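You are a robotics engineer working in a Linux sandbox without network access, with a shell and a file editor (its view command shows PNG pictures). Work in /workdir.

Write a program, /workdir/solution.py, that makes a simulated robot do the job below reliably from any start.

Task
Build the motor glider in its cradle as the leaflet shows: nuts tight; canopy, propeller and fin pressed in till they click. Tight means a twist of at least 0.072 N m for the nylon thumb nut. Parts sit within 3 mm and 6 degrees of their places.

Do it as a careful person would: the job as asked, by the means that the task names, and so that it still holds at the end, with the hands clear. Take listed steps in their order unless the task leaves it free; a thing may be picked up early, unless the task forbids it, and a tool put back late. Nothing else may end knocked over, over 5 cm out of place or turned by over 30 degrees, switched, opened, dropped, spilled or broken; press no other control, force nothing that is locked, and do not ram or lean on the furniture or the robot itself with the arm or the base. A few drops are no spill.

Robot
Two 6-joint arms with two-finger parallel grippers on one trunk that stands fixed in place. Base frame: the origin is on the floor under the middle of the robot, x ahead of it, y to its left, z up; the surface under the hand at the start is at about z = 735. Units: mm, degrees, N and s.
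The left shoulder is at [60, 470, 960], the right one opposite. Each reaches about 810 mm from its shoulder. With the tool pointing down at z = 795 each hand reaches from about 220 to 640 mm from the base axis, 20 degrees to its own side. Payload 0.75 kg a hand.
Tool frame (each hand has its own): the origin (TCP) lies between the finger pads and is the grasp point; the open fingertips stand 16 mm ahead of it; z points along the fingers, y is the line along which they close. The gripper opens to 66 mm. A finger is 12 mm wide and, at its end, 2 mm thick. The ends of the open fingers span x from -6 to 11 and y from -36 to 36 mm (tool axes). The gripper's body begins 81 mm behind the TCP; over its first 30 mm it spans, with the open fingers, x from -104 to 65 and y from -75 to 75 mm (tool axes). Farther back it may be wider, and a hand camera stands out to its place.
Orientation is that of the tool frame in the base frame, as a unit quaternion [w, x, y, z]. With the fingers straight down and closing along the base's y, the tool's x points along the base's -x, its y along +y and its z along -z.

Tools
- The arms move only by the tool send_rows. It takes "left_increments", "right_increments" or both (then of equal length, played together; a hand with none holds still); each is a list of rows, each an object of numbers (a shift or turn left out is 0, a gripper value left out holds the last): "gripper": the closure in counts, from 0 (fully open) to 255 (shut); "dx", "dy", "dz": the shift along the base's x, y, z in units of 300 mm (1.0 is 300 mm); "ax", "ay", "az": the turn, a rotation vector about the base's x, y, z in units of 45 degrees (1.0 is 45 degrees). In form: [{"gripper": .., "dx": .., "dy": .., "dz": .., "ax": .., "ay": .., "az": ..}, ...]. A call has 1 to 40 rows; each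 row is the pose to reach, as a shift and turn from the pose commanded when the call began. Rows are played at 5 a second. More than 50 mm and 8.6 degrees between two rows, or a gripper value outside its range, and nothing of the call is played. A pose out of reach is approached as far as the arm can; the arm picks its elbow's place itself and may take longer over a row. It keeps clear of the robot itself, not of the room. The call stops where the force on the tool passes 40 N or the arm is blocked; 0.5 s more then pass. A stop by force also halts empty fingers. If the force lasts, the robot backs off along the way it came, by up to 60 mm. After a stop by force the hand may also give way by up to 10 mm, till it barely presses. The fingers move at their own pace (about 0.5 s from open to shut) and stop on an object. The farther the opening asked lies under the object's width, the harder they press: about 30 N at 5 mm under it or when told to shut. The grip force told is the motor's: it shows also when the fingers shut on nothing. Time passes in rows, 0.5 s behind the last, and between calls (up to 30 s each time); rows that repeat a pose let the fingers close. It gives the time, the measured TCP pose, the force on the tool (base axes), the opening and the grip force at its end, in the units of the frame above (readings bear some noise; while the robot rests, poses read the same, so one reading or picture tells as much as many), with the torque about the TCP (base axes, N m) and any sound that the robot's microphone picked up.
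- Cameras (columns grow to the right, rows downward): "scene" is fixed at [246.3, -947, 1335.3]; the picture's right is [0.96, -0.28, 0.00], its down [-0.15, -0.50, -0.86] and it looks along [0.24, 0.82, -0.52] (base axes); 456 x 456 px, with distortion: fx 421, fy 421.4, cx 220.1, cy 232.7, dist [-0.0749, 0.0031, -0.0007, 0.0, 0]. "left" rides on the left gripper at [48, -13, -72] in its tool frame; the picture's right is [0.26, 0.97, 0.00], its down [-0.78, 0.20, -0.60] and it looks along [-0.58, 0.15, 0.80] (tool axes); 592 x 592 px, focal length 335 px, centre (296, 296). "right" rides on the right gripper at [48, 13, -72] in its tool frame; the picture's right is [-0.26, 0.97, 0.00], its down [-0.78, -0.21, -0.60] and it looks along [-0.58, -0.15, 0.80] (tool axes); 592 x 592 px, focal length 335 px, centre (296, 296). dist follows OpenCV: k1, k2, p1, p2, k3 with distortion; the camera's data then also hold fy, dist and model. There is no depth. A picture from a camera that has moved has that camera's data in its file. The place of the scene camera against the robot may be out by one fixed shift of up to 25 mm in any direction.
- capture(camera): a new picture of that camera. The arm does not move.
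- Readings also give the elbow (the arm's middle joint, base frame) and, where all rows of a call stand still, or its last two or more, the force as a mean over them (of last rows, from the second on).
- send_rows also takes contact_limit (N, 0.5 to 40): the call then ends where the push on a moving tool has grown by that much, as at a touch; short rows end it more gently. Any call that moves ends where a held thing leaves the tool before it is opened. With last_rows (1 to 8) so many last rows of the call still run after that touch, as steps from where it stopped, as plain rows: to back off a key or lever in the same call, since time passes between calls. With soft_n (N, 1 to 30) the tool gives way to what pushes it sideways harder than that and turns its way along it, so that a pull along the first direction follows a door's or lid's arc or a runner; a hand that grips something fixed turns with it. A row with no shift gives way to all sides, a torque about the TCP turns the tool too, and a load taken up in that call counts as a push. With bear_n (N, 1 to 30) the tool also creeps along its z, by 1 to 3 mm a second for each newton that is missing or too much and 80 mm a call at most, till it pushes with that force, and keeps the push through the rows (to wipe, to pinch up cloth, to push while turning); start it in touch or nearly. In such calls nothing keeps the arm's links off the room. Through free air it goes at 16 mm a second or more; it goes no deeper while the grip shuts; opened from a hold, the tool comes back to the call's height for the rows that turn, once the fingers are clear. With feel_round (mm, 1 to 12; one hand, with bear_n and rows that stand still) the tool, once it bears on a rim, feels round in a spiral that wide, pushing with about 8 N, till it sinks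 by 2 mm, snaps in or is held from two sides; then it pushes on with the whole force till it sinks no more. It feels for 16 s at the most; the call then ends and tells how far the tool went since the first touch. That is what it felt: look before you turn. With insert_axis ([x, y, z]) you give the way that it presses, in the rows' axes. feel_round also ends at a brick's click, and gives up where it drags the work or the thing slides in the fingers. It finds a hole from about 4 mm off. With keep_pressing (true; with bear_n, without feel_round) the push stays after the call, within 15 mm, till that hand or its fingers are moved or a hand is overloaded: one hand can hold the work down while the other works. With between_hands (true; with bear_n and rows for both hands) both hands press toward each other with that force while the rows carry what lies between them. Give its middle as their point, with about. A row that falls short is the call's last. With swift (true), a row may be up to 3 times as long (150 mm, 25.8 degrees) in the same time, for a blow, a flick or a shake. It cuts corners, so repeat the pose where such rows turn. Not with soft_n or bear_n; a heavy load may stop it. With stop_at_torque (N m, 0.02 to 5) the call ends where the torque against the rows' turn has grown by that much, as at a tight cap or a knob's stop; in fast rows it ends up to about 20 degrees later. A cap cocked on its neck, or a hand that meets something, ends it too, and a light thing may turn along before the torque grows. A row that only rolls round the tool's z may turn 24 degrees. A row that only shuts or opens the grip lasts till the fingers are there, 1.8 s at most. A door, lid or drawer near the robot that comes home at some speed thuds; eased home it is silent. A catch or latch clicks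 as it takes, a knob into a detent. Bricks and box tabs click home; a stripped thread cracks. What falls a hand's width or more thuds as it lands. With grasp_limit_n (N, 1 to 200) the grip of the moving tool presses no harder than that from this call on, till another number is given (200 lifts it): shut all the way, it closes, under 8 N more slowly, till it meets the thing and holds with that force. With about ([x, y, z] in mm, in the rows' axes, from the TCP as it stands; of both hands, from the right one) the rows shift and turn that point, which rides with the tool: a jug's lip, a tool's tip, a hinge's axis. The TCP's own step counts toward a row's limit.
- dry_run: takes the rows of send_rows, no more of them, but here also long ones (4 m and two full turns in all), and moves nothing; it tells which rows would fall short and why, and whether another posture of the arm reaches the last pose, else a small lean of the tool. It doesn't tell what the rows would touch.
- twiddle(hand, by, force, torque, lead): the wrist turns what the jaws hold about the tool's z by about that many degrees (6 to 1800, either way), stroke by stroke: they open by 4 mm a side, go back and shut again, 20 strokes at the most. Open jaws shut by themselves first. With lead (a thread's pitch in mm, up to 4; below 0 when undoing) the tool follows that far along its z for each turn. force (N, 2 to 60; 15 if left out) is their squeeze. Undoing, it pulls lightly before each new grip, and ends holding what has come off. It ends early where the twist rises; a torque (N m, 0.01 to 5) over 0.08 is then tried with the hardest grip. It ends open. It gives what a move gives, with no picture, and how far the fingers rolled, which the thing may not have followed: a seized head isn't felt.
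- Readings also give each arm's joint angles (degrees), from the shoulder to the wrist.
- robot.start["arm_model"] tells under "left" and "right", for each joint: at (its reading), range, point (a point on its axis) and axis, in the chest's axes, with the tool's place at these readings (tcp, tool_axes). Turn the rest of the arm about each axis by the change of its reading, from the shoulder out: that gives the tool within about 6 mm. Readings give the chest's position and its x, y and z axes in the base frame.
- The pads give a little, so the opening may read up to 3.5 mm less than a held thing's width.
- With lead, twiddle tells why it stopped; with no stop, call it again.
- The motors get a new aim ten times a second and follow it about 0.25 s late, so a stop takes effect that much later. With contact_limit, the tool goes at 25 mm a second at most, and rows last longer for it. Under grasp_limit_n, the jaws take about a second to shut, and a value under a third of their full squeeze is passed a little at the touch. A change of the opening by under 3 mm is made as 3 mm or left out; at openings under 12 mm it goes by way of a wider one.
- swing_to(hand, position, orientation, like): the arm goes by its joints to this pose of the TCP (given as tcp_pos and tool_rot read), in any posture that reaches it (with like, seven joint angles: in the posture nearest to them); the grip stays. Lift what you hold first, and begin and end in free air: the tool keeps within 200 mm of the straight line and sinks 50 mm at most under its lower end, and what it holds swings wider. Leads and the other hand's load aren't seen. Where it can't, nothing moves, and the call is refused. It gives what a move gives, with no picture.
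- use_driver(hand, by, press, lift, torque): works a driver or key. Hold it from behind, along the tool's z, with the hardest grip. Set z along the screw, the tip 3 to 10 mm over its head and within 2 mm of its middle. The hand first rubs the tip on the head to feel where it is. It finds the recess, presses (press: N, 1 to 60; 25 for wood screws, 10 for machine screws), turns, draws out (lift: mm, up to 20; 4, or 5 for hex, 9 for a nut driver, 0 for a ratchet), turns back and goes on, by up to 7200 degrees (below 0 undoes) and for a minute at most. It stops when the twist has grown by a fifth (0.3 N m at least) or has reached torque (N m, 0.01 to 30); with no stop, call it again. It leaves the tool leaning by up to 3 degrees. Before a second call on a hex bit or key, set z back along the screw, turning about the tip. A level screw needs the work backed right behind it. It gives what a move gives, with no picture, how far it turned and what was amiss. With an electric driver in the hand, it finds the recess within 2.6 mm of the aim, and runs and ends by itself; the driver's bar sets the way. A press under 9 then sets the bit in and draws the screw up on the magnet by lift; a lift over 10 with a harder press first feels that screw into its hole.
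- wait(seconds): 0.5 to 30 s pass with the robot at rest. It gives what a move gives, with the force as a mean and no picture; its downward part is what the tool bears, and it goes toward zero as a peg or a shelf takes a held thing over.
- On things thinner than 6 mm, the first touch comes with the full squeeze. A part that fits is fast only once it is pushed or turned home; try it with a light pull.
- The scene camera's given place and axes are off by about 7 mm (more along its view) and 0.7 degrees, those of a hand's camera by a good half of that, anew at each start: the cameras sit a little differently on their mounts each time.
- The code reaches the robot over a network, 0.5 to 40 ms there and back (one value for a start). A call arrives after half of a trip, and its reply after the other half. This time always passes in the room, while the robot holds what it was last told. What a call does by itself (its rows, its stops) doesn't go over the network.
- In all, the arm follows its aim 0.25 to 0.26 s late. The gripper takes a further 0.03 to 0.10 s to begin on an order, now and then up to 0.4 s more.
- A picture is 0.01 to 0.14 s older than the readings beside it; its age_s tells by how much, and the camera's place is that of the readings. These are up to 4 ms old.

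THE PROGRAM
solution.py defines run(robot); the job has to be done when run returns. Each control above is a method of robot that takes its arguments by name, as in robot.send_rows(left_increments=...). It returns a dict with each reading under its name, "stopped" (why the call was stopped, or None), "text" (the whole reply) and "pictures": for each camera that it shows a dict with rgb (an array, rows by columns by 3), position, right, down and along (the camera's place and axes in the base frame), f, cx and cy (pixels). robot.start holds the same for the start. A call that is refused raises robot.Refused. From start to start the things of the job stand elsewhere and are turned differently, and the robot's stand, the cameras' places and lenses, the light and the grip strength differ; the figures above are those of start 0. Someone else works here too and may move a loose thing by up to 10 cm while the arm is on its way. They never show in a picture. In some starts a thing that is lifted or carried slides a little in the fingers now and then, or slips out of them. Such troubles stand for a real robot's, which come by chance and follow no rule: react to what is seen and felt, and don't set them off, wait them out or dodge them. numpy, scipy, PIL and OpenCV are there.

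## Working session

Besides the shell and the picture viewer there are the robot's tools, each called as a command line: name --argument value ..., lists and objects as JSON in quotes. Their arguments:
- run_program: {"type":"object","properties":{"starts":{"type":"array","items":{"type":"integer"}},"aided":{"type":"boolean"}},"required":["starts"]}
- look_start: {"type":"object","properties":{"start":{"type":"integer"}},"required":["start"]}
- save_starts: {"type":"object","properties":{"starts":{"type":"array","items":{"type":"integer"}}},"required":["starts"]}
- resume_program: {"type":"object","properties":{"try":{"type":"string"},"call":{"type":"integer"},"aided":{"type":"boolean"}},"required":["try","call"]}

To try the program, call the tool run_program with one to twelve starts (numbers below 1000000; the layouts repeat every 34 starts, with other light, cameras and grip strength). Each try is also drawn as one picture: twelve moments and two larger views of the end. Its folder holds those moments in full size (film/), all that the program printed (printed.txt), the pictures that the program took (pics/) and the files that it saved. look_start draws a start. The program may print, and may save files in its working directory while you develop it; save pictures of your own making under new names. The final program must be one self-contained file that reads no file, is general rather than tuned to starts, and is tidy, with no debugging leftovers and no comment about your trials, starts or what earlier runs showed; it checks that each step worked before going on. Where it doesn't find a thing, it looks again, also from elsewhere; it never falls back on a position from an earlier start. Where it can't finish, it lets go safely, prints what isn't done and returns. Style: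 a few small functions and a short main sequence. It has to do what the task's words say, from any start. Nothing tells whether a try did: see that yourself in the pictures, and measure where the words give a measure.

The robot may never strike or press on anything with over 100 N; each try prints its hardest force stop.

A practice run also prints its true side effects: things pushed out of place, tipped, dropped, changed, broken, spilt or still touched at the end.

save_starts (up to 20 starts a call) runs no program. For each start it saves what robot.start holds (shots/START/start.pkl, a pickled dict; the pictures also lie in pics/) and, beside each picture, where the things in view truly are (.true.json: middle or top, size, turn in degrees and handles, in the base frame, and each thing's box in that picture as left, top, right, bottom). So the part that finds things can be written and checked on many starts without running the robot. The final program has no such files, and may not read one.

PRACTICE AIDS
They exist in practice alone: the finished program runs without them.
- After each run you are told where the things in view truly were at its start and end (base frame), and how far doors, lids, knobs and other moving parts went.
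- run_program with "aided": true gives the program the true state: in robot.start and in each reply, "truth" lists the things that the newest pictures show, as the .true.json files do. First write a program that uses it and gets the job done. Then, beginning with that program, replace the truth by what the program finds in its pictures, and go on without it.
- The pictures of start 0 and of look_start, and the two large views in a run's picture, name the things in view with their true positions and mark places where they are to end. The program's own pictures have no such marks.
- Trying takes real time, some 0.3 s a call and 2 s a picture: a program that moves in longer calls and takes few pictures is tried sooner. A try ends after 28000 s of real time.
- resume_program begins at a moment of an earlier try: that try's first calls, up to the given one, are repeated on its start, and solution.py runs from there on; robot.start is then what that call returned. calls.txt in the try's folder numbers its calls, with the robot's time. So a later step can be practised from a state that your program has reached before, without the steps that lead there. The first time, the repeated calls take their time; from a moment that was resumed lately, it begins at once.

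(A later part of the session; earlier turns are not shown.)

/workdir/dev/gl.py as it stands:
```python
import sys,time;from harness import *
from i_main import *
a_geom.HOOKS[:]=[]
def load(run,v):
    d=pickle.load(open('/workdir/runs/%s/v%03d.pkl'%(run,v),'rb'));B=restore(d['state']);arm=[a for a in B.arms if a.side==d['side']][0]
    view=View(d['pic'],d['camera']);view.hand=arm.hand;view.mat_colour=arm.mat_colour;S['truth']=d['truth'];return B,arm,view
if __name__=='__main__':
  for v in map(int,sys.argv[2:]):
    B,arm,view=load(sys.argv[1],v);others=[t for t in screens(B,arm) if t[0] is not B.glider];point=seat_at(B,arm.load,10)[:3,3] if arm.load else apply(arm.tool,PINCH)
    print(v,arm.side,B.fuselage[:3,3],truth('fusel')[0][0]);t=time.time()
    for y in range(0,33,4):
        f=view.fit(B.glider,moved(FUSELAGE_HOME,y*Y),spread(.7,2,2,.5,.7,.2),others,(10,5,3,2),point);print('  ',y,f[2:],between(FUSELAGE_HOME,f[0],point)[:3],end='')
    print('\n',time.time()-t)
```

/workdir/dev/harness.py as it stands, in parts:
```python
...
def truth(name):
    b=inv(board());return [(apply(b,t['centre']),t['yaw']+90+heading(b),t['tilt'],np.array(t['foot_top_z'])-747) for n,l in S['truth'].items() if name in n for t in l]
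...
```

```bash
cd /workdir; cat dev/lg; for s in 205 208; do echo == $s; grep -E "PLAN|TROUBLE|INJECT|CHECKPOINT (done|on)|hunted|tamp|!!" runs/051_start$s/log.txt | grep -v "left the tool.*{}" | cut -c1-130; done
```

```text
#!/bin/bash
# usage: lg RUNPREFIX_start [from-line] ; prints the log without look lines
d=$(ls -d /workdir/runs/$1* | head -1); grep -v ' look . new' $d/log.txt | grep -v -E ' (spare|mount|fingers|try) ' | cut -d' ' -f1,3- | sed 's/array//g; s/np.float64//g' | tail -n ${2:-200} | cut -c1-${W:-150}
== 205
77 187s v32 PLAN battery left 23 True 0.03 0.00 [ 15. 136. 54.]
89 210s v35 TROUBLE install stopped in row 4 (left hand): the held thing left the tool; the commanded pose is now the measured one
98 228s v38 PLAN battery left 22 True 0.01 0.00 [ 15. 136. 54.]
121 268s v45 CHECKPOINT done0 121
121 268s v45 PLAN receiver left 11 True 30.01 30.02 [14.37 95.32 54.36]
169 362s v58 CHECKPOINT done1 169
169 362s v58 PLAN servo right 63 True 0.03 0.10 [ 14.37 -33.07 54.04]
193 408s v65 CHECKPOINT done2 193
193 408s v65 PLAN servo right 63 True 0.03 0.12 [ 13.8 -65.34 54.05]
218 455s v72 CHECKPOINT done3 218
218 455s v72 PLAN canopy left 21 True 4.97 5.04 [ 15.5 129.17 63.97]
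244 518s v78 !!  {'heard': 'snap'}
247 522s v78 CHECKPOINT done4 247
247 522s v78 PLAN nut right 56 True 5.00 5.00 [ -40. -390. 0.]
259 558s v81 !!  {'heard': 'thud'}
260 559s v81 INJECT nut [ 28.43 -323.71 113.32] 0.00
260 559s v81 TROUBLE keep_in_reach stopped in row 3: the held thing left the tool
266 570s v83 PLAN propeller left 17 True 17.19 15.02 [ 15.79 205.88 56.11]
292 619s v90 !!  {'heard': 'snap'}
297 626s v90 CHECKPOINT done5 297
299 630s v91 PLAN tailplane right 6 True 0.00 0.43 [ 20.95 -177.41 65.24]
313 661s v94 INJECT tailplane [ 48.21 -254.49 94.88] 0.40
313 661s v94 TROUBLE install stopped in row 3: the held thing left the tool
319 671s v96 TROUBLE install the tailplane is not seen in its seat
321 674s v97 PLAN tailplane right 6 True 1.21 0.11 [ 16.27 -176.73 64.1 ]
341 710s v103 CHECKPOINT done6 341
341 710s v103 PLAN fin right 22 True 0.00 0.21 [ 15.9 -176.77 53.06]
343 714s v104 TROUBLE install the fin is not where it was
347 722s v105 PLAN fin right 22 True 8.46 0.21 [ 15.9 -176.77 53.06]
359 747s v108 INJECT fin [ 60.7 -254.33 102.51] 0.00
359 747s v108 TROUBLE install stopped in row 3: the held thing left the tool
366 761s v110 PLAN fin right 68 True 54.90 38.12 [ 15.9 -176.77 53.06]
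373 778s v112 TROUBLE install the hand does not get there
375 781s v112 PLAN fin right 48 False 4.99 5.00 [ -13.15 -348.15 2.5 ]
395 820s v116 PLAN fin right 68 True 55.00 38.12 [ 15.9 -176.77 53.06]
403 836s v118 TROUBLE install the fin was missed
409 850s v120 PLAN fin right 68 True 55.08 38.12 [ 15.9 -176.77 53.06]
419 872s v122 TROUBLE install the fin was missed
421 875s v122 PLAN wing right 4 True 0.00 0.21 [16.22 27.23 80.08]
438 914s v127 INJECT wing [16.65 -8.58 92.48] 30.80
453 938s v132 TROUBLE install the wing is not seen in its seat
475 980s v142 hunted wing 1.01 [10.9 0.65 90.65] [-0.01 0.75 0.67]
475 980s v142 PLAN wing right 2 True 43.28 5.05 [15.61 29.69 80.04]
501 1033s v150 CHECKPOINT done8 501
501 1033s v150 PLAN nut right 69 True 35.00 34.97 [14.38 49.41 89.17]
525 1085s v157 CHECKPOINT on9 525
547 1234s v158 !! stopped in row 3 (left hand): the torque grew by the amount asked; the commanded pose is now the measured one {}
559 1257s v159 !! stopped in row 4 (left hand): the torque grew by the amount asked; the commanded pose is now the measured one {}
561 1261s v159 !! stopped in row 4 (left hand): the torque grew by the amount asked; the commanded pose is now the measured one {}
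567 1270s v160 CHECKPOINT done9 567
567 1270s v160 PLAN nut right 53 True 4.99 3.67 [16.27 6.91 88.72]
589 1320s v167 CHECKPOINT on10 589
611 1474s v168 !! stopped in row 8 (left hand): the torque grew by the amount asked; the commanded pose is now the measured one {}
631 1520s v169 !! stopped in row 4 (left hand): the torque grew by the amount asked; the commanded pose is now the measured one {}
633 1525s v169 !! stopped in row 5 (left hand): the torque grew by the amount asked; the commanded pose is now the measured one {}
639 1535s v170 CHECKPOINT done10 639
== 208
63 173s v26 PLAN battery left 22 True 0.05 0.00 [ 15. 136. 54.]
86 211s v33 CHECKPOINT done0 86
86 211s v33 PLAN receiver left 23 True 0.00 0.02 [14.61 96.48 54.29]
102 243s v37 INJECT receiver [ 17.78 102.51 105.74] 0.00
102 243s v37 TROUBLE install stopped in row 3: the held thing left the tool
114 267s v40 tamp 4 [ 0.49 -2.17 3.33] [-1.3 0.7 11.9]
122 275s v43 TROUBLE install the receiver does not sit right
124 278s v43 PLAN receiver left 24 True 5.41 5.03 [15.24 96.03 54.17]
153 329s v51 tamp 4 [ 0.22 -1.1 2.87] [-2.5 2.7 14.5]
161 338s v54 TROUBLE install the receiver does not sit right
163 341s v54 PLAN receiver left 24 True 5.33 5.02 [15.84 98.99 54.23]
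225 446s v72 tamp 4 [ 0.91 -2.38 2.99] [ 0.7 0.8 11.4]
233 455s v75 TROUBLE install the receiver does not sit right
235 458s v75 PLAN receiver left 22 True 1.26 0.14 [ 15.56 120.57 54.13]
258 495s v82 TROUBLE install the receiver does not sit right
260 498s v82 PLAN servo right 55 True 23.22 19.96 [15.01 -9.67 54.07]
284 544s v89 CHECKPOINT done2 284
284 544s v89 PLAN servo right 62 True 0.04 0.19 [ 14.76 -42.27 54.19]
307 585s v96 CHECKPOINT done3 307
307 585s v96 PLAN canopy left 24 True 5.12 5.06 [ 15.09 151.73 64.11]
328 627s v102 !!  {'heard': 'snap'}
331 630s v102 CHECKPOINT done4 331
331 630s v102 PLAN nut left 75 True 50.00 50.00 [125. 330. 0.]
351 672s v106 PLAN propeller left 16 True 17.19 14.99 [ 15.58 228.65 56.47]
381 726s v113 !!  {'heard': 'snap'}
386 733s v113 CHECKPOINT done5 386
411 773s v119 !! stopped in row 3 (left hand): the arm was blocked; the commanded pose is now the measured one {}
411 773s v119 TROUBLE secure stopped in row 3 (left hand): the arm was blocked; the commanded pose is now the measured one
417 781s v119 PLAN tailplane right 6 True 0.00 0.47 [ 17.28 -176.93 64.48]
436 822s v124 INJECT tailplane [ 13.63 -177.43 78.65] 0.00
436 822s v124 TROUBLE install stopped in row 3: the held thing left the tool
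442 830s v126 TROUBLE install the tailplane is not seen in its seat
453 856s v131 hunted tailplane 1.20 [ -25.36 -177.73 49.06] [0.53 0.05 0.85]
453 856s v131 PLAN tailplane right 11 True 22.16 9.90 [ 15.75 -176.79 64.07]
474 898s v137 CHECKPOINT done6 474
474 898s v137 PLAN fin right 22 True 0.00 0.13 [ 16.25 -176.89 52.84]
487 926s v140 INJECT fin [ 79.44 -304.2 82.54] 0.00
487 926s v140 TROUBLE install stopped in row 3: the held thing left the tool
495 943s v143 TROUBLE install the fin cannot be reached
501 955s v145 TROUBLE install the fin cannot be reached
507 969s v147 TROUBLE install the fin cannot be reached
513 983s v149 TROUBLE install the fin cannot be reached
515 986s v149 PLAN wing right 8 True 10.00 10.01 [15.73 27.1 79.86]
533 1026s v154 INJECT wing [15.42 -6.87 99.41] 30.80
539 1037s v156 TROUBLE install the wing sits badly in the fingers
550 1061s v157 PLAN wing right 8 True 10.80 9.98 [15.05 27.41 80.06]
575 1101s v165 CHECKPOINT done8 575
575 1101s v165 PLAN nut right 62 True 19.99 20.03 [14.34 49.6 89.18]
595 1136s v172 CHECKPOINT on9 595
637 1311s v174 !! stopped in row 5 (left hand): the torque grew by the amount asked; the commanded pose is now the measured one {}
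648 1330s v175 !! stopped in row 3 (left hand): the torque grew by the amount asked; the commanded pose is now the measured one {}
650 1334s v175 !! stopped in row 5 (left hand): the torque grew by the amount asked; the commanded pose is now the measured one {}
656 1344s v176 CHECKPOINT done9 656
656 1344s v176 PLAN nut left 49 True 15.00 14.94 [15.05 6.68 88.96]
687 1399s v187 CHECKPOINT on10 687
707 1537s v188 !! stopped in row 4 (left hand): the torque grew by the amount asked; the commanded pose is now the measured one {}
719 1562s v189 !! stopped in row 8 (left hand): the torque grew by the amount asked; the commanded pose is now the measured one {}
752 1648s v191 !! stopped in row 4 (left hand): the torque grew by the amount asked; the commanded pose is now the measured one {}
756 1657s v191 !! stopped in row 4 (left hand): the torque grew by the amount asked; the commanded pose is now the measured one {}
762 1666s v192 CHECKPOINT done10 762
```

```bash
cd /workdir; W=190 dev/lg 051_start205 26; echo; grep -v ' look . new' runs/051_start209/log.txt | grep -v -E ' (fingers|try|hint) ' | awk '/PLAN battery/{c++} c>=1 && c<=3' | cut -d' ' -f1,3- | sed 's/array//g; s/np.float64//g' | cut -c1-170 | head -50
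```

```text
621 v169 straddle left 21.78 [0.03 0.07 0.17] [15.69 -0.69 0.11]
623 v169 twist {'stop_at_torque': 0.14} False 19.66 0.14 14.20 20.20
625 v169 twist {'stop_at_torque': 0.14} False 19.51 0.09 14.20 20.80
627 v169 twist {'stop_at_torque': 0.14} False 19.52 0.13 14.30 20.80
629 v169 twist {'stop_at_torque': 0.14} False 20.21 0.08 14.20 20.10
631 v169 !! stopped in row 4 (left hand): the torque grew by the amount asked; the commanded pose is now the measured one {}
631 v169 twist {'stop_at_torque': 0.14} True -13.18 -0.12 14.00 32.90
633 v169 !! stopped in row 5 (left hand): the torque grew by the amount asked; the commanded pose is now the measured one {}
633 v169 twist {'stop_at_torque': 0.14} True -1.89 -0.07 14.20 23.90
635 v169 twist {} False 19.28 0.15 14.10 20.00
639 v170 glider [(167, 206)] [ 0.18 -0.92 -0.22 -0.03 -0.49 -0.27]
639 v170 seated nut (47, 52) (48, 52) [ 0.13 -0.01 0.02 -0.07 0.02 -0.03]
639 v170 CHECKPOINT done10 639
643 v171 rehearsed [-4.63 1.27 0.3 0.3 0.28 -0.26]
644 v171 rehearsed [ 0.03 0.18 0.17 -0.1 -0.17 0.27]
645 v171 arrived [-0.1 -1.3 -0.55 -0.21 0.23 -0.48] [-1.3 0.4 0.2]
646 v171 handle left 19.90 [ 0.93 -0.2 -0.43 -0.03 -0.01 0.11]
649 v172 rehearsed [-2.75 0.58 0.23 -0.33 0.33 -0.09]
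650 v172 rehearsed [ 0.13 0.08 -0.63 -0.13 -0.16 -0.09]
651 v172 arrived [-0.09 -0.42 1.8 -0.25 0.01 -0.17] [-4.2 -0.3 7. ]
652 v172 arrived [-0.14 0.27 1.72 0.34 -0.01 0.12] [-5.2 -0.5 11. ]
653 v172 handle right 29.90 [ 1.37 -5.3 1.28 -0.09 0. -0.39]
654 v172 stroke [([77.86, 0.18, 0.22, -0.23, -0.52, -0.01]), ([78.52, 0.74, 0.69, 0.48, -0.61, 0.14])] [0. 2.6 0.7]
661 v173 squares [351, 48, 32, 113, 126]
663 v174 squares [320, 31, 33, 118, 111]
663 v174 board [([508.2 , -63.35, 745.97]), ([501.17, -61.34, 747.08])] [(1.5613260465548728), (1.676113213203312)]

48 v20 PLAN battery left 46 True 35.00 55.00 [ 15. 136. 54.]
51 v21 measure battery [(74, 79)] [-0.13 -0.13 0.06 0.04 0.04 -0.03]
52 v21 rehearsed [-3.94 1.8 0.33 -0.02 0.45 0.52]
53 v21 rehearsed [-0.02 -0.2 -0.75 0.05 0.12 -0.15]
54 v22 measure battery [(80, 102), (54, 102)] [0.06 0.04 0.08 0.05 0.06 0.06]
55 v22 arrived [ 0.03 -0.52 0.37 -0.61 -0.3 -0.01] [-1.4 0.3 0.9]
57 v22 gripped 44.70 26.40 44 [-0.44 -1.11 -0.48] [-1.5 -0.5 1.5]
58 v23 load battery [(68, 110), (65, 110)] [-0. 0. -0. 0. 0. 0.]
58 v23 lift [0. 0. 0.] 25
62 v24 load battery [(96, 109)] [-0.78 -0.16 0.49 -0.08 5.78 -0.23]
62 v24 glider [(204, 221)] [ 0.46 -0.77 -0.43 -0.02 -0.19 0.01]
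62 v24 offset 42.16 [-0.32 2.1 0. ] [-0.32 5.96 -1.18]
62 v24 TROUBLE install the battery sits badly in the fingers
65 v25 load battery [(89, 110), (89, 109)] [ 0.93 0.18 -0.64 0.12 -2.75 -0.05]
66 v25 rehearsed [-3.91 1.16 -0.03 -1.05 0.4 0.52]
67 v25 rehearsed [ 0.21 0.77 -0.51 -0.09 0.2 0.2 ]
75 v26 measure battery [(0, 0), (0, 0)] [0. 0. 0. 0. 0. 0.]
77 v27 measure battery [(0, 0), (0, 0)] [0. 0. 0. 0. 0. 0.]
77 v27 spotted battery 1.35 [110.35 477.14 -4. ] [-1. 0. -0.]
77 v27 PLAN battery left 46 True 35.00 55.19 [ 15.5 135.23 53.57]
80 v28 measure battery [(74, 77)] [-0.1 -0.07 0.06 0.05 0.03 -0.16]
81 v28 rehearsed [-3.95 3.11 -1.8 -0.43 0.57 0.82]
82 v28 rehearsed [0.84 1.24 0.17 0.23 0.06 0.16]
83 v29 measure battery [(76, 101), (73, 101)] [0.05 0. 0.1 0.05 0.07 0.1 ]
84 v29 arrived [-0.1 -0.59 0.18 -0.16 -0.03 -0.21] [-1.2 -0.5 1.5]
86 v29 gripped 44.90 27.40 44 [-0.19 0.04 -1.45] [-2.6 -0.7 0.7]
87 v30 load battery [(67, 110), (66, 111)] [-0. 0. 0. 0. 0. 0.]
87 v30 lift [0. 0. 0.] 25
91 v30 look l no grid
91 v31 load battery [(90, 109)] [-0.87 -0.16 0.63 0.09 5.36 -0.32]
91 v31 glider [(198, 213)] [ 0.24 -0.9 -0.17 -0.01 -0.28 -0.02]
91 v31 offset 41.89 [-0.67 -2.88 0. ] [-0.45 4.98 -1.56]
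91 v31 TROUBLE install the battery sits badly in the fingers
94 v32 load battery [(58, 110), (92, 109)] [ 0.99 0.24 -0.48 0.54 -4.57 0.1 ]
95 v32 rehearsed [-4.65 1.08 1.69 -1.12 0.53 0.54]
96 v32 rehearsed [ 0.89 0.65 -0.52 -0.04 0.08 0.27]
104 v33 measure battery [(0, 0), (0, 0)] [ 0. 0. -0. 0. 0. 0.]
106 v34 measure battery [(0, 0), (0, 0)] [ 0. 0. -0. 0. 0. 0.]
106 v34 spotted battery 1.38 [112.57 476.7 -3.98] [-1. 0. 0.]
106 v34 PLAN battery left 46 True 35.00 55.28 [ 15.29 135.1 53.83]
109 v35 measure battery [(72, 77)] [-0.1 -0.06 0.06 0.05 0.03 -0.07]
110 v35 rehearsed [-5.36 1.68 -1.73 -0.34 0.24 0.57]
111 v35 rehearsed [0.53 0.26 0.43 0.37 0.44 0.1 ]
112 v36 measure battery [(71, 101), (56, 101)] [ 0.04 -0.01 0.09 0.03 0.05 0.09]
113 v36 arrived [-1.36 -0.86 -0.18 -0.36 -0.07 -0.16] [-2.1 -0.4 0.8]
114 v36 arrived [ 0.4 0.41 0.72 -0.07 -0.35 0.19] [-1.1 0.5 1.8]
116 v36 gripped 44.70 27.00 44 [-0.44 -0.87 -0.82] [-1.4 0.6 1.5]
117 v37 load battery [(70, 111), (71, 112)] [-0. 0. 0. 0. 0. 0.]
117 v37 lift [0. 0. 0.] 25
120 v38 load battery [(97, 110)] [-0.89 -0.17 0.59 0.08 5.63 -0.31]
```

```bash
cd /workdir; cat > dev/seg <<'E'
#!/bin/bash
# usage: seg RUN_start fromcall tocall [exclude-regex]
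awk -v a=$2 -v b=$3 '$1>=a && $1<=b' /workdir/runs/$1/log.txt | grep -v ' look . new' | grep -v -E " (fingers|try|hint|rehearsed|${4:-zzz}) " | cut -d' ' -f1,3- | sed 's/array//g; s/np.float64//g; s/; the commanded pose is now the measured one//' | cut -c1-${W:-140}
E
chmod +x dev/seg; dev/seg 051_start205 130 169 'arrived|measure'; grep -E "PLAN|TROUBLE|INJECT|CHECKPOINT (done|on)|hunted|tamp|!!" runs/051_start215/log.txt | grep -v "left the tool.*{}" | cut -c1-130 | head -24
```

```text
130 v47 look l no grid
130 v48 load receiver [(34, 36), (30, 40)] [ 1.03 -0.01 0.35 -0.35 0. -0.16]
130 v48 lift [0. 0. 0.] 25
133 v49 load receiver [(35, 36)] [-0.18 0.05 0.17 0.01 -0.01 0. ]
133 v49 glider [(100, 110)] [-0.4 -0.73 -0.07 -0.02 0.23 0.22]
133 v49 offset 48.38 [ 2.08 -4.21 0. ] [-0.76 0.91 -0.4 ]
136 v50 load receiver [(26, 36), (34, 48)] [ 0. -0.01 0. -0. 0.14 0. ]
136 v50 glider [(117, 130)] [-0.4 -0.73 -0. -0.01 0.07 0.24]
136 v50 offset 18.51 [ 0.76 -0.37 0. ] [-0.35 0.27 0.14]
136 v50 CHECKPOINT over1 136
137 v50 peck 3.92 [ 0.78 -0.9 0. ] [-0.6 2.8 3.7]
138 v50 peck 4.81 [0.24 0.11 0. ] [-1.9 1.6 3.2]
139 v50 peck 4.29 [ 0.06 -0.32 0. ] [-1.2 1.1 3.6]
140 v51 load receiver [(13, 36), (32, 54)] [ 0.01 0.02 0.05 -0.02 0.01 0.02]
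140 v51 glider [(77, 128), (115, 128)] [ 0.87 2.44 -0.87 -0.23 0.16 -0.05]
140 v51 offset 8.85 [-1.09 -3.68 0. ] [ 0.24 0.17 -0.02]
143 v52 load receiver [(32, 36), (32, 47)] [ 0.04 0.01 0.06 0.02 0.08 -0. ]
143 v52 glider [(83, 97)] [ 0.89 2.37 -0. -0.01 0.11 0.02]
143 v52 offset 37.37 [-2.81 -1.95 0. ] [-0.21 0.3 -0.35]
148 v53 load receiver [(32, 36), (32, 46)] [-0.04 0. -0.05 0. 0.14 0.01]
148 v53 glider [(113, 127)] [ 0.88 2.5 0.08 -0.01 0.3 -0.03]
148 v53 offset 14.65 [-0.66 1.23 0. ] [0.07 0.05 0.09]
148 v53 CHECKPOINT over1 148
149 v53 peck 4.13 [ 0.98 -1.36 0. ] [-1.4 2.5 3.6]
150 v53 peck 4.76 [ 0.04 -0.59 0. ] [-1.6 3.1 3.9]
151 v53 peck 4.86 [-0.25 -0.28 0. ] [-1.4 1.6 4.5]
152 v54 load receiver [(22, 36), (31, 53)] [ 0.01 0.05 0.06 0. -0.08 0.01]
152 v54 glider [(110, 129)] [ 0.79 3.99 -0.1 -0.23 -0.1 0.03]
152 v54 offset 8.43 [-0.2 -1.53 0. ] [ 0.34 0.39 -0.16]
155 v55 load receiver [(35, 36)] [ 0.07 -0.03 -0.33 0.01 0.29 -0.01]
155 v55 glider [(95, 113)] [ 0.74 4.13 -0.03 -0.01 -0.02 0.01]
155 v55 offset 42.48 [ 0.95 -2.53 0. ] [-0.73 -0.43 -0.08]
160 v56 load receiver [(33, 36), (34, 45)] [-0.03 -0.01 0.18 -0.01 -0.02 0.01]
160 v56 glider [(101, 121)] [ 0.81 4.2 0.03 -0.01 0.13 0.03]
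160 v56 offset 14.72 [-1.93 1.57 0. ] [ 0.04 0.26 -0.07]
160 v56 CHECKPOINT over1 160
161 v56 peck 4.24 [ 1.07 -1.97 0. ] [-2.3 2.7 4.5]
162 v56 peck 5.15 [ 2.38 -0.81 0. ] [-3.3 2.3 4.2]
163 v56 peck 0.14 [-1.32 1.89 0. ] [-1.1 0.5 0.4]
164 v57 load receiver [(30, 36), (35, 44)] [ 0.06 -0.04 -0.24 0. 0.23 -0. ]
164 v57 glider [(111, 133), (104, 132)] [ 0.13 6.11 0.34 0.01 0.11 -0.01]
164 v57 offset 3.52 [-0.66 -0.1 0. ] [ 0.04 -0. 0.17]
165 v57 push 2 -0.97 [-1.65 -0.09 0. ] [0.4 0.9 1.6]
169 v58 glider [(146, 168)] [-0.64 5.93 0.01 -0.01 0.1 0.01]
169 v58 seated receiver (42, 44) (40, 43) [-0.2 0.18 -0.09 -0.03 -0.09 0.18]
169 v58 CHECKPOINT done1 169
169 v58 PLAN servo right 63 True 0.03 0.10 [ 14.37 -33.07 54.04]
53 139s v22 PLAN battery left 23 True 0.04 0.00 [ 15. 136. 54.]
76 181s v29 CHECKPOINT done0 76
76 181s v29 PLAN receiver left 22 True 0.00 0.19 [14.41 95.63 54.34]
111 250s v39 CHECKPOINT done1 111
111 250s v39 PLAN servo right 63 True 0.03 0.04 [ 15.61 -33.95 54.18]
135 296s v46 CHECKPOINT done2 135
135 296s v46 PLAN servo right 63 True 0.02 0.07 [ 14.81 -66.37 53.99]
156 331s v53 CHECKPOINT done3 156
156 331s v53 PLAN canopy left 22 True 0.02 0.56 [ 15.41 127.07 63.92]
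186 386s v61 TROUBLE install the canopy does not sit right
186 386s v61 PLAN canopy left 23 True 3.10 0.13 [ 15.33 127.06 64. ]
188 390s v62 TROUBLE install the canopy is not where it was
266 601s v98 TROUBLE install not found: canopy
344 829s v134 TROUBLE install not found: canopy
390 948s v155 hunted canopy 0.93 [17.28 81.23 25.73] [ 0.23 -0.08 0.97]
390 948s v155 PLAN canopy left 253 True 4.84 0.13 [ 15.33 127.06 64. ]
419 1020s v164 TROUBLE install the canopy is not seen in its seat
419 1020s v164 PLAN propeller left 17 True 17.19 15.00 [ 15.39 203.76 55.99]
438 1059s v168 INJECT propeller [ 17.6 315.2 60.96] 0.00
438 1059s v168 TROUBLE install stopped in row 3: the held thing left the tool
445 1071s v169 PLAN propeller left 16 True 27.56 15.00 [ 15.39 203.76 55.99]
511 1183s v188 TROUBLE install the propeller does not go in
524 1206s v189 PLAN propeller left 16 True 21.75 15.00 [ 15.39 203.76 55.99]
554 1263s v196 TROUBLE install stopped in row 5 (left hand): the held thing left the tool; the commanded pose is now the measured 
```

```bash
cd /workdir; dev/seg 051_start215 160 190 'arrived'; cat dev/sv.py | head -40
```

```text
162 v55 measure canopy [(167, 192)] [-0.04 -0.21 -0.15 0.02 0.06 0.13]
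165 v55 gripped 41.70 33.10 42 [-1.23 -1.68 -1.13] [-0.5 0.9 1.5]
166 v55 look l no grid
166 v56 load canopy [(198, 224)] [-0.9 0.34 -0.05 0.83 -0.84 0.11]
166 v56 lift [0. 0. 0.] 31
171 v57 load canopy [(190, 225)] [-0.02 -0.06 -0.13 -0.02 0.01 0.07]
171 v57 glider [(158, 192)] [ 0.5 3.84 0.2 -0.08 -0.02 -0.46]
171 v57 offset 46.66 [31.4 -2.37 0. ] [ 3.5 0.96 -0.89]
174 v58 load canopy [(143, 232), (150, 232)] [-0. 0.08 0.14 -0.06 -0.04 -0.04]
174 v58 glider [(83, 100)] [ 0.11 3.82 0.23 -0.04 -0.09 -0.4 ]
174 v58 offset 21.80 [0.03 0.51 0. ] [0.04 0.16 0.12]
174 v58 CHECKPOINT over4 174
175 v58 peck 0.74 [ 0.34 -0.25 0. ] [1.2 0.3 1.2]
176 v59 load canopy [(155, 234), (156, 234)] [ 0.34 0.09 0.29 0.04 -0.94 0.28]
176 v59 glider [(86, 108)] [-0.01 3.77 1.07 0.12 0.05 -0.38]
176 v59 offset 8.74 [0.6 0.14 0. ] [-1.27 -0.09 -0.29]
177 v59 push 3.00 -1.54 [-1.87 1.61 0. ] [-1.5 1.7 5.3]
178 v59 push 5.50 -2.04 [-1.72 1.32 0. ] [-4.5 3.4 9.3]
179 v59 push 8.00 -2.48 [-1.96 0.69 0. ] [-4.5 3.9 12. ]
180 v59 push 10.50 -2.28 [-2.26 0.17 0. ] [-5.2 4.4 14.3]
184 v60 glider [(116, 183)] [ 0.12 4.13 0.25 -0.06 -0.13 -0.27]
184 v60 seated canopy (46, 191) (60, 184) [-5.34 0.55 -1.66 -2.15 2.73 0.13]
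186 v61 glider [(29, 30)] [ 0.31 3.77 -0.01 -0. -0.13 -0.03]
186 v61 seated canopy (16, 83) (66, 77) [-5.49 1.27 -4.93 2.49 -1.72 0.83]
186 v61 TROUBLE install the canopy does not sit right
186 v61 PLAN canopy left 23 True 3.10 0.13 [ 15.33 127.06 64. ]
188 v62 measure canopy [(30, 81), (30, 81)] [-2.49 -1.75 -0.02 -0.99 -0.48 -1.67]
188 v62 TROUBLE install the canopy is not where it was
"""sv.py run v1 v2 ...: draws logged views with the model edges (state of the next view's dump if it exists)"""
from dv import *
from harness import restore
from h_job import *
def rd(r): return sorted(glob.glob(f'/workdir/runs/{r}*'))[0]
def load(r,i):
    d=pickle.load(open(rd(r)+'/v%03d.pkl'%i,'rb'));B=restore(d['state']);arm=B.arms[d['side']=='right'];return B,arm,View(d['pic'],d['camera']),d
if __name__=='__main__':
    ims=[];A=sys.argv[2:];size=int(A.pop(0)[1:]) if A[0][0]=='s' else 592
    for a in A:
        i,*f=a.split(':');B,arm,v,d=load(sys.argv[1],int(i));items=[(FUSELAGE,FUSELAGE_HOME if 'h' in f else B.fuselage),arm.hand]+[((squashed(arm),arm.tool@arm.hold) if p is arm.load else (p.shape,p.frame)) for p in B.parts if p.frame is not None]
        box=None
        for z in f:
            if z.isdigit(): w=int(z);c=v.project(apply(arm.tool,PINCH+(0,0,8)));x0,y0=np.clip(c-w/2,0,592-w).astype(int);box=(x0,y0,w,w)
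        ims.append(lab(draw(v,[] if 'n' in f else items,box=box or (0,0,592,592),size=size,gam=.8),a))
    n=min(len(ims),max(1,1500//size));ims+=[0*ims[0]]*(-len(ims)%n)
    cv2.imwrite('/workdir/pics/m.png',np.vstack([np.hstack(ims[i:i+n]) for i in range(0,len(ims),n)]))
```

```bash
cd /workdir/dev; python sv.py 051_start215 s480 58 59 60 61:n 62:n 155:n; python - <<'E'
from gl import *
for v in (58,59,60,61,62,155):
    B,a,w=load('051_start215',v);print(v,truth('canopy'),truth('battery'),truth('fusel'))
E
```

```text
58 [(array([ 13.46, 127.61,  99.  ]), np.float64(0.0), 1, array([ 86., 112.]))] [(array([ 14.88, 139.57,  64.  ]), np.float64(0.0), 0, array([54., 74.]))] [(array([14.03,  0.51, 68.  ]), np.float64(0.0), 0, array([ 36., 100.]))]
59 [(array([ 14.43, 126.57,  87.  ]), np.float64(0.0), 1, array([ 74., 100.]))] [(array([ 14.88, 139.57,  64.  ]), np.float64(0.0), 0, array([54., 74.]))] [(array([14.03,  0.51, 68.  ]), np.float64(0.0), 0, array([ 36., 100.]))]
60 [(array([  5.4 , 125.89,  73.  ]), np.float64(1.0), 15, array([54., 93.]))] [(array([ 14.88, 139.57,  64.  ]), np.float64(0.0), 0, array([54., 74.]))] [(array([14.03,  0.51, 68.  ]), np.float64(0.0), 0, array([ 36., 100.]))]
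61 [(array([  5.4 , 125.89,  73.  ]), np.float64(1.0), 15, array([54., 93.]))] [(array([ 14.88, 139.57,  64.  ]), np.float64(0.0), 0, array([54., 74.]))] [(array([14.03,  0.51, 68.  ]), np.float64(0.0), 0, array([ 36., 100.]))]
62 [(array([  5.4 , 125.89,  73.  ]), np.float64(1.0), 15, array([54., 93.]))] [(array([ 14.88, 139.57,  64.  ]), np.float64(0.0), 0, array([54., 74.]))] [(array([14.03,  0.51, 68.  ]), np.float64(0.0), 0, array([ 36., 100.]))]
155 [(array([  5.4 , 125.89,  73.  ]), np.float64(1.0), 15, array([54., 93.]))] [(array([ 14.88, 139.57,  64.  ]), np.float64(0.0), 0, array([54., 74.]))] [(array([14.03,  0.51, 68.  ]), np.float64(0.0), 0, array([ 36., 100.]))]
```

View /workdir/pics/m.png

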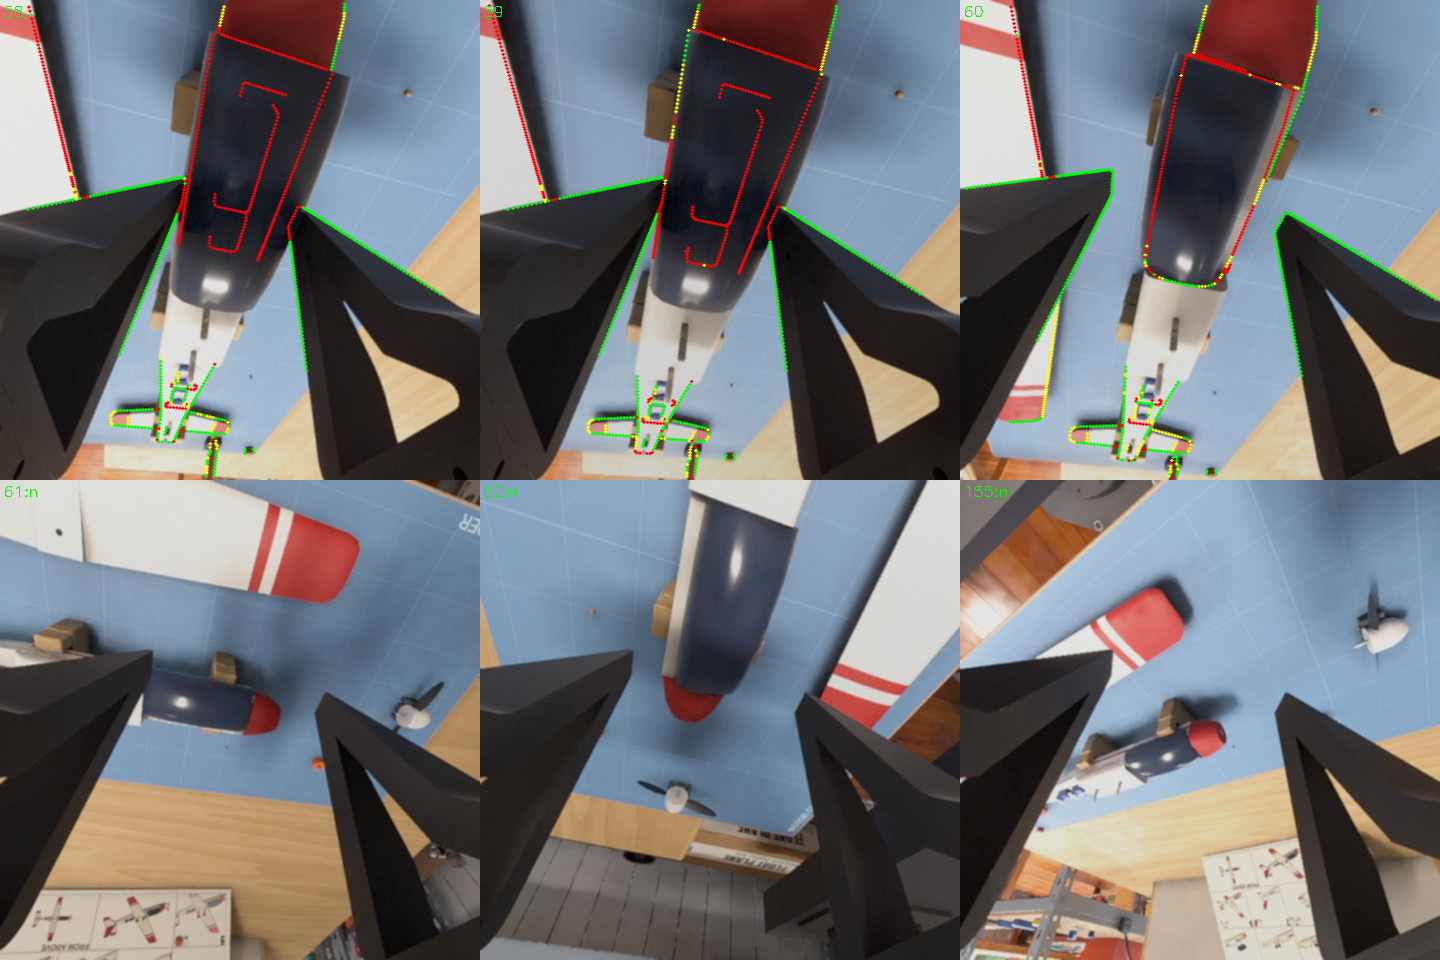

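```bash
cd /workdir; dev/seg 051_start205 286 299 'arrived'; echo; dev/seg 051_start208 378 417 ; echo;  dev/seg 051_start205 366 421 'measure'
```

```text
286 v89 peck 0.31 [ 0.25 0. -0.25] [-1.3 2. 0.9]
287 v89 look l no grid
287 v90 load propeller [(174, 225), (175, 226)] [-0.1 0.01 0.15 0.03 -0.56 -0.04]
287 v90 glider [(82, 113)] [-0.13 6.79 0.25 0.04 0.3 -0.03]
287 v90 offset 5.44 [-0.18 0. -0.87] [ 0.54 0.02 -0.09]
288 v90 push 3.00 -4.61 [-1.32 0. 0.19] [-0.9 2.9 0. ]
289 v90 push 5.50 -6.42 [-1.24 0. 0.19] [-0.8 7.7 0.6]
290 v90 push 8.00 -6.36 [-1.23 0. -0.68] [-2.1 12.2 2.2]
291 v90 push 10.50 -6.72 [-1.01 0. -0.94] [-1.4 15.4 2.6]
292 v90 !!  {'heard': 'snap'}
292 v90 push 13.00 -8.21 [-0.93 0. -0.75] [-3.9 20.6 2. ]
297 v90 CHECKPOINT done5 297
299 v91 glider [(27, 62), (55, 73)] [-1.99 -1.48 1.91 0.1 -0.42 1.16]
299 v91 seated propeller (67, 123) (99, 128) [ 0.37 1.67 -0.52 -1.62 9.64 -0.36]
299 v91 PLAN tailplane right 6 True 0.00 0.43 [ 20.95 -177.41 65.24]

378 v113 push 10.50 -25.46 [-2.02 0. 2.77] [ 2.9 4.5 -0.4]
379 v113 push 13.00 -27.08 [-2.7 0. 1.91] [1.9 9.9 2.5]
380 v113 push 15.50 -27.13 [-2.37 0. 1.33] [-1.2 14.4 5.6]
381 v113 !!  {'heard': 'snap'}
381 v113 push 18.00 -27.77 [-1.69 0. 1.17] [-2. 19. 10.]
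386 v113 CHECKPOINT done5 386
388 v114 glider [(0, 53), (23, 49)] [-0.48 -4.81 1.86 0.02 0.1 -0.09]
388 v114 seated propeller (18, 126) (26, 127) [ 0.25 0.42 -0.02 0.07 -0.35 -1.29]
390 v115 glider [(40, 147), (94, 158)] [-1.29 -1. -1.79 -0.31 -0.35 0.5 ]
390 v115 seated propeller (109, 117) (109, 116) [ 0.25 -0.01 0.22 -0.95 -1.09 -0.89]
398 v117 measure propeller [(144, 159)] [-0.09 0.82 1.24 0.24 -1.93 1.42]
401 v118 measure propeller [(160, 183)] [-0.21 0.53 0.44 0.99 0.59 -0.3 ]
402 v118 arrived [-0.64 0.37 -0.9 0.13 0.12 0.09] [-0.6 -0.9 1.5]
404 v118 gripped 24.50 27.90 26 [-0.1 0.56 -1.08] [0.9 1.4 2.6]
405 v119 load propeller [(88, 100)] [ 0.08 -0.05 -0.21 0.21 0.08 0.37]
406 v119 push 3.00 1.39 [-0.19 0. 2.24] [-0.8 9.5 6.9]
407 v119 push 5.50 1.47 [0.17 0. 2. ] [-3.5 13.8 10.8]
408 v119 push 8.00 1.67 [0.65 0. 1.93] [-2.8 18.1 12.2]
409 v119 push 10.50 0.41 [0.62 0. 0.98] [-3.8 22.5 13.2]
410 v119 push 13.00 -0.37 [0.99 0. 0.39] [-2.8 24.5 13.1]
411 v119 !! stopped in row 3 (left hand): the arm was blocked {}
411 v119 TROUBLE secure stopped in row 3 (left hand): the arm was blocked
417 v119 PLAN tailplane right 6 True 0.00 0.47 [ 17.28 -176.93 64.48]

366 v110 spotted fin 1.28 [ 42.65 -340.33 2.45] [1. 0. 0.]
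366 v110 PLAN fin right 68 True 54.90 38.12 [ 15.9 -176.77 53.06]
372 v112 arrived [ 2.34 -0.5 3.73 0.27 -0.92 0.11] [-0.7 0.7 5.4]
373 v112 arrived [ 2.58 -0.03 3.14 0. -0.78 -0.28] [-1.8 0.6 8.4]
373 v112 TROUBLE install the hand does not get there
375 v112 PLAN fin right 48 False 4.99 5.00 [ -13.15 -348.15 2.5 ]
381 v114 arrived [-1.14 -0.28 -0.86 -0.21 -0.04 0.03] [-2.7 -0.5 3.2]
383 v114 gripped 40.00 4.10 43.50 [-0.95 -1.09 -0.29] [-1.1 0.8 2.7]
384 v115 load fin [(94, 150), (99, 143)] [ 0.04 0.5 -0.12 -3.12 0.13 -0.49]
384 v115 lift [0. 0. 0.] 31
387 v116 load fin [(92, 149), (94, 150)] [ 0.56 -0.51 -0.68 -0.27 0.21 -0.16]
395 v116 PLAN fin right 68 True 55.00 38.12 [ 15.9 -176.77 53.06]
401 v118 arrived [ 0.07 -0.57 0.36 -0.28 0.09 -0.12] [-1.7 1.2 2. ]
403 v118 gripped 0.00 3.40 43.50 [ 0.28 -1.17 1.93] [-1.4 0.4 3.9]
403 v118 TROUBLE install the fin was missed
409 v120 spotted fin 1.30 [ -25.7 -351.73 2.48] [ 1. 0. -0.]
409 v120 PLAN fin right 68 True 55.08 38.12 [ 15.9 -176.77 53.06]
416 v122 arrived [-0.48 -0.09 0.43 -0.17 0.03 -0.02] [-0.7 0.3 1.8]
418 v122 !! stopped in row 2 (right hand): the held thing left the tool {}
419 v122 gripped 0.00 1.90 43.50 [ 1.19 -1.31 11.26] [-0.8 -2.4 1. ]
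419 v122 TROUBLE install the fin was missed
421 v122 PLAN wing right 4 True 0.00 0.21 [16.22 27.23 80.08]
```

```bash
cd /workdir; dev/seg 051_start208 102 165 'arrived|measure|load|glider'; cd dev; python - <<'E'
from gl import *
for v in (38,40,43,51,54,75,82):
    B,a,w=load('051_start208',v);print(v,truth('receiver'),truth('fusel')[0][0])
for r,v in (('051_start205',91),('051_start208',115),('051_start209',150),('051_start211',200)):
    B,a,w=load(r,v);print(r,truth('glider propeller'),truth('fusel')[0][0])
E
python sv.py 051_start208 s370 38:n 39:n 41:n 42:n 43:n 52:n 53:n 54:n
```

```text
102 v37 INJECT receiver [ 17.78 102.51 105.74] 0.00
102 v37 TROUBLE install stopped in row 3: the held thing left the tool
106 v38 seated receiver (5, 21) (21, 44) [-1.27 -1.33 9.36 0.8 -4.08 0.06]
108 v39 seated receiver (21, 28) (32, 32) [-0.06 0.79 4.18 -0.39 -0.39 -0.47]
114 v40 tamp 4 [ 0.49 -2.17 3.33] [-1.3 0.7 11.9]
118 v41 seated receiver (4, 26) (26, 57) [-1.33 -1.83 10.03 2.96 -2.32 0.65]
120 v42 seated receiver (5, 22) (21, 46) [-1.26 -1.36 9.43 1.87 -2.77 0.55]
122 v43 seated receiver (21, 28) (28, 28) [ 0.4 -1.24 1.79 -0.37 -0.35 0.08]
122 v43 TROUBLE install the receiver does not sit right
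124 v43 PLAN receiver left 24 True 5.41 5.03 [15.24 96.03 54.17]
133 v45 gripped 12.90 28.50 14 [ 0.28 0.06 -0.05] [0.9 1.9 2.5]
134 v46 lift [0. 0. 0.] 42
137 v47 offset 41.83 [-1.46 -5.84 0. ] [-0.38 0.03 0.42]
140 v48 offset 15.57 [-1.12 1.07 0. ] [ 0.26 0.13 -0.03]
140 v48 CHECKPOINT over1 140
141 v48 peck 1.72 [ 0.67 -0.92 0. ] [0.5 0.7 1.5]
142 v49 offset 5.11 [ 0.56 -0.94 0. ] [ 0.08 -0.48 0.11]
143 v49 push 2 1.36 [-0.39 -2.38 0. ] [ 1. -1.5 6.2]
147 v50 seated receiver (17, 31) (22, 32) [-0.56 -1.1 1.92 -0.1 -0.2 4.08]
153 v51 tamp 4 [ 0.22 -1.1 2.87] [-2.5 2.7 14.5]
157 v52 seated receiver (6, 28) (29, 59) [-1.61 -1.72 9.94 2.55 -4.32 0.22]
159 v53 seated receiver (5, 24) (20, 46) [-1.55 -1.18 9.51 1.47 -4.09 0.13]
161 v54 seated receiver (21, 28) (31, 32) [ 0.24 0.55 4.45 -0.25 0.92 0.16]
161 v54 TROUBLE install the receiver does not sit right
163 v54 PLAN receiver left 24 True 5.33 5.02 [15.84 98.99 54.23]
38 [(array([14.38, 96.56, 68.  ]), np.float64(181.0), 36, array([53., 82.]))] [14.92 -2.52 68.  ]
40 [(array([14.38, 96.56, 68.  ]), np.float64(181.0), 36, array([53., 82.]))] [14.92 -2.52 68.  ]
43 [(array([15.34, 95.52, 68.  ]), np.float64(180.0), 36, array([53., 82.]))] [15.89 -3.56 68.  ]
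51 [(array([14.45, 98.56, 68.  ]), np.float64(180.0), 36, array([53., 82.]))] [14.99 -0.52 68.  ]
54 [(array([15.45, 98.52, 68.  ]), np.float64(179.0), 36, array([53., 82.]))] [15.99 -0.56 68.  ]
75 [(array([ 15.22, 120.54,  68.  ]), np.float64(180.0), 37, array([53., 82.]))] [15.76 21.46 68.  ]
82 [(array([ 15.36, 124.54,  68.  ]), np.float64(179.0), 35, array([53., 82.]))] [14.9 25.5 68. ]
051_start205 [(array([ 13.68, 210.79,  56.  ]), np.float64(-89.0), 90, array([33., 79.]))] [15.95 -3.28 68.  ]
051_start208 [(array([ 13.36, 210.66,  56.  ]), np.float64(-89.0), 90, array([40., 72.]))] [15.85 -4.56 68.  ]
051_start209 [(array([ 16.13, 250.5 ,  57.  ]), np.float64(-91.0), 90, array([43., 70.]))] [12.92 36.37 67.  ]
051_start211 [(array([ 12.68, 210.81,  56.  ]), np.float64(-89.0), 90, array([39., 73.]))] [15.93 -4.28 68.  ]
```

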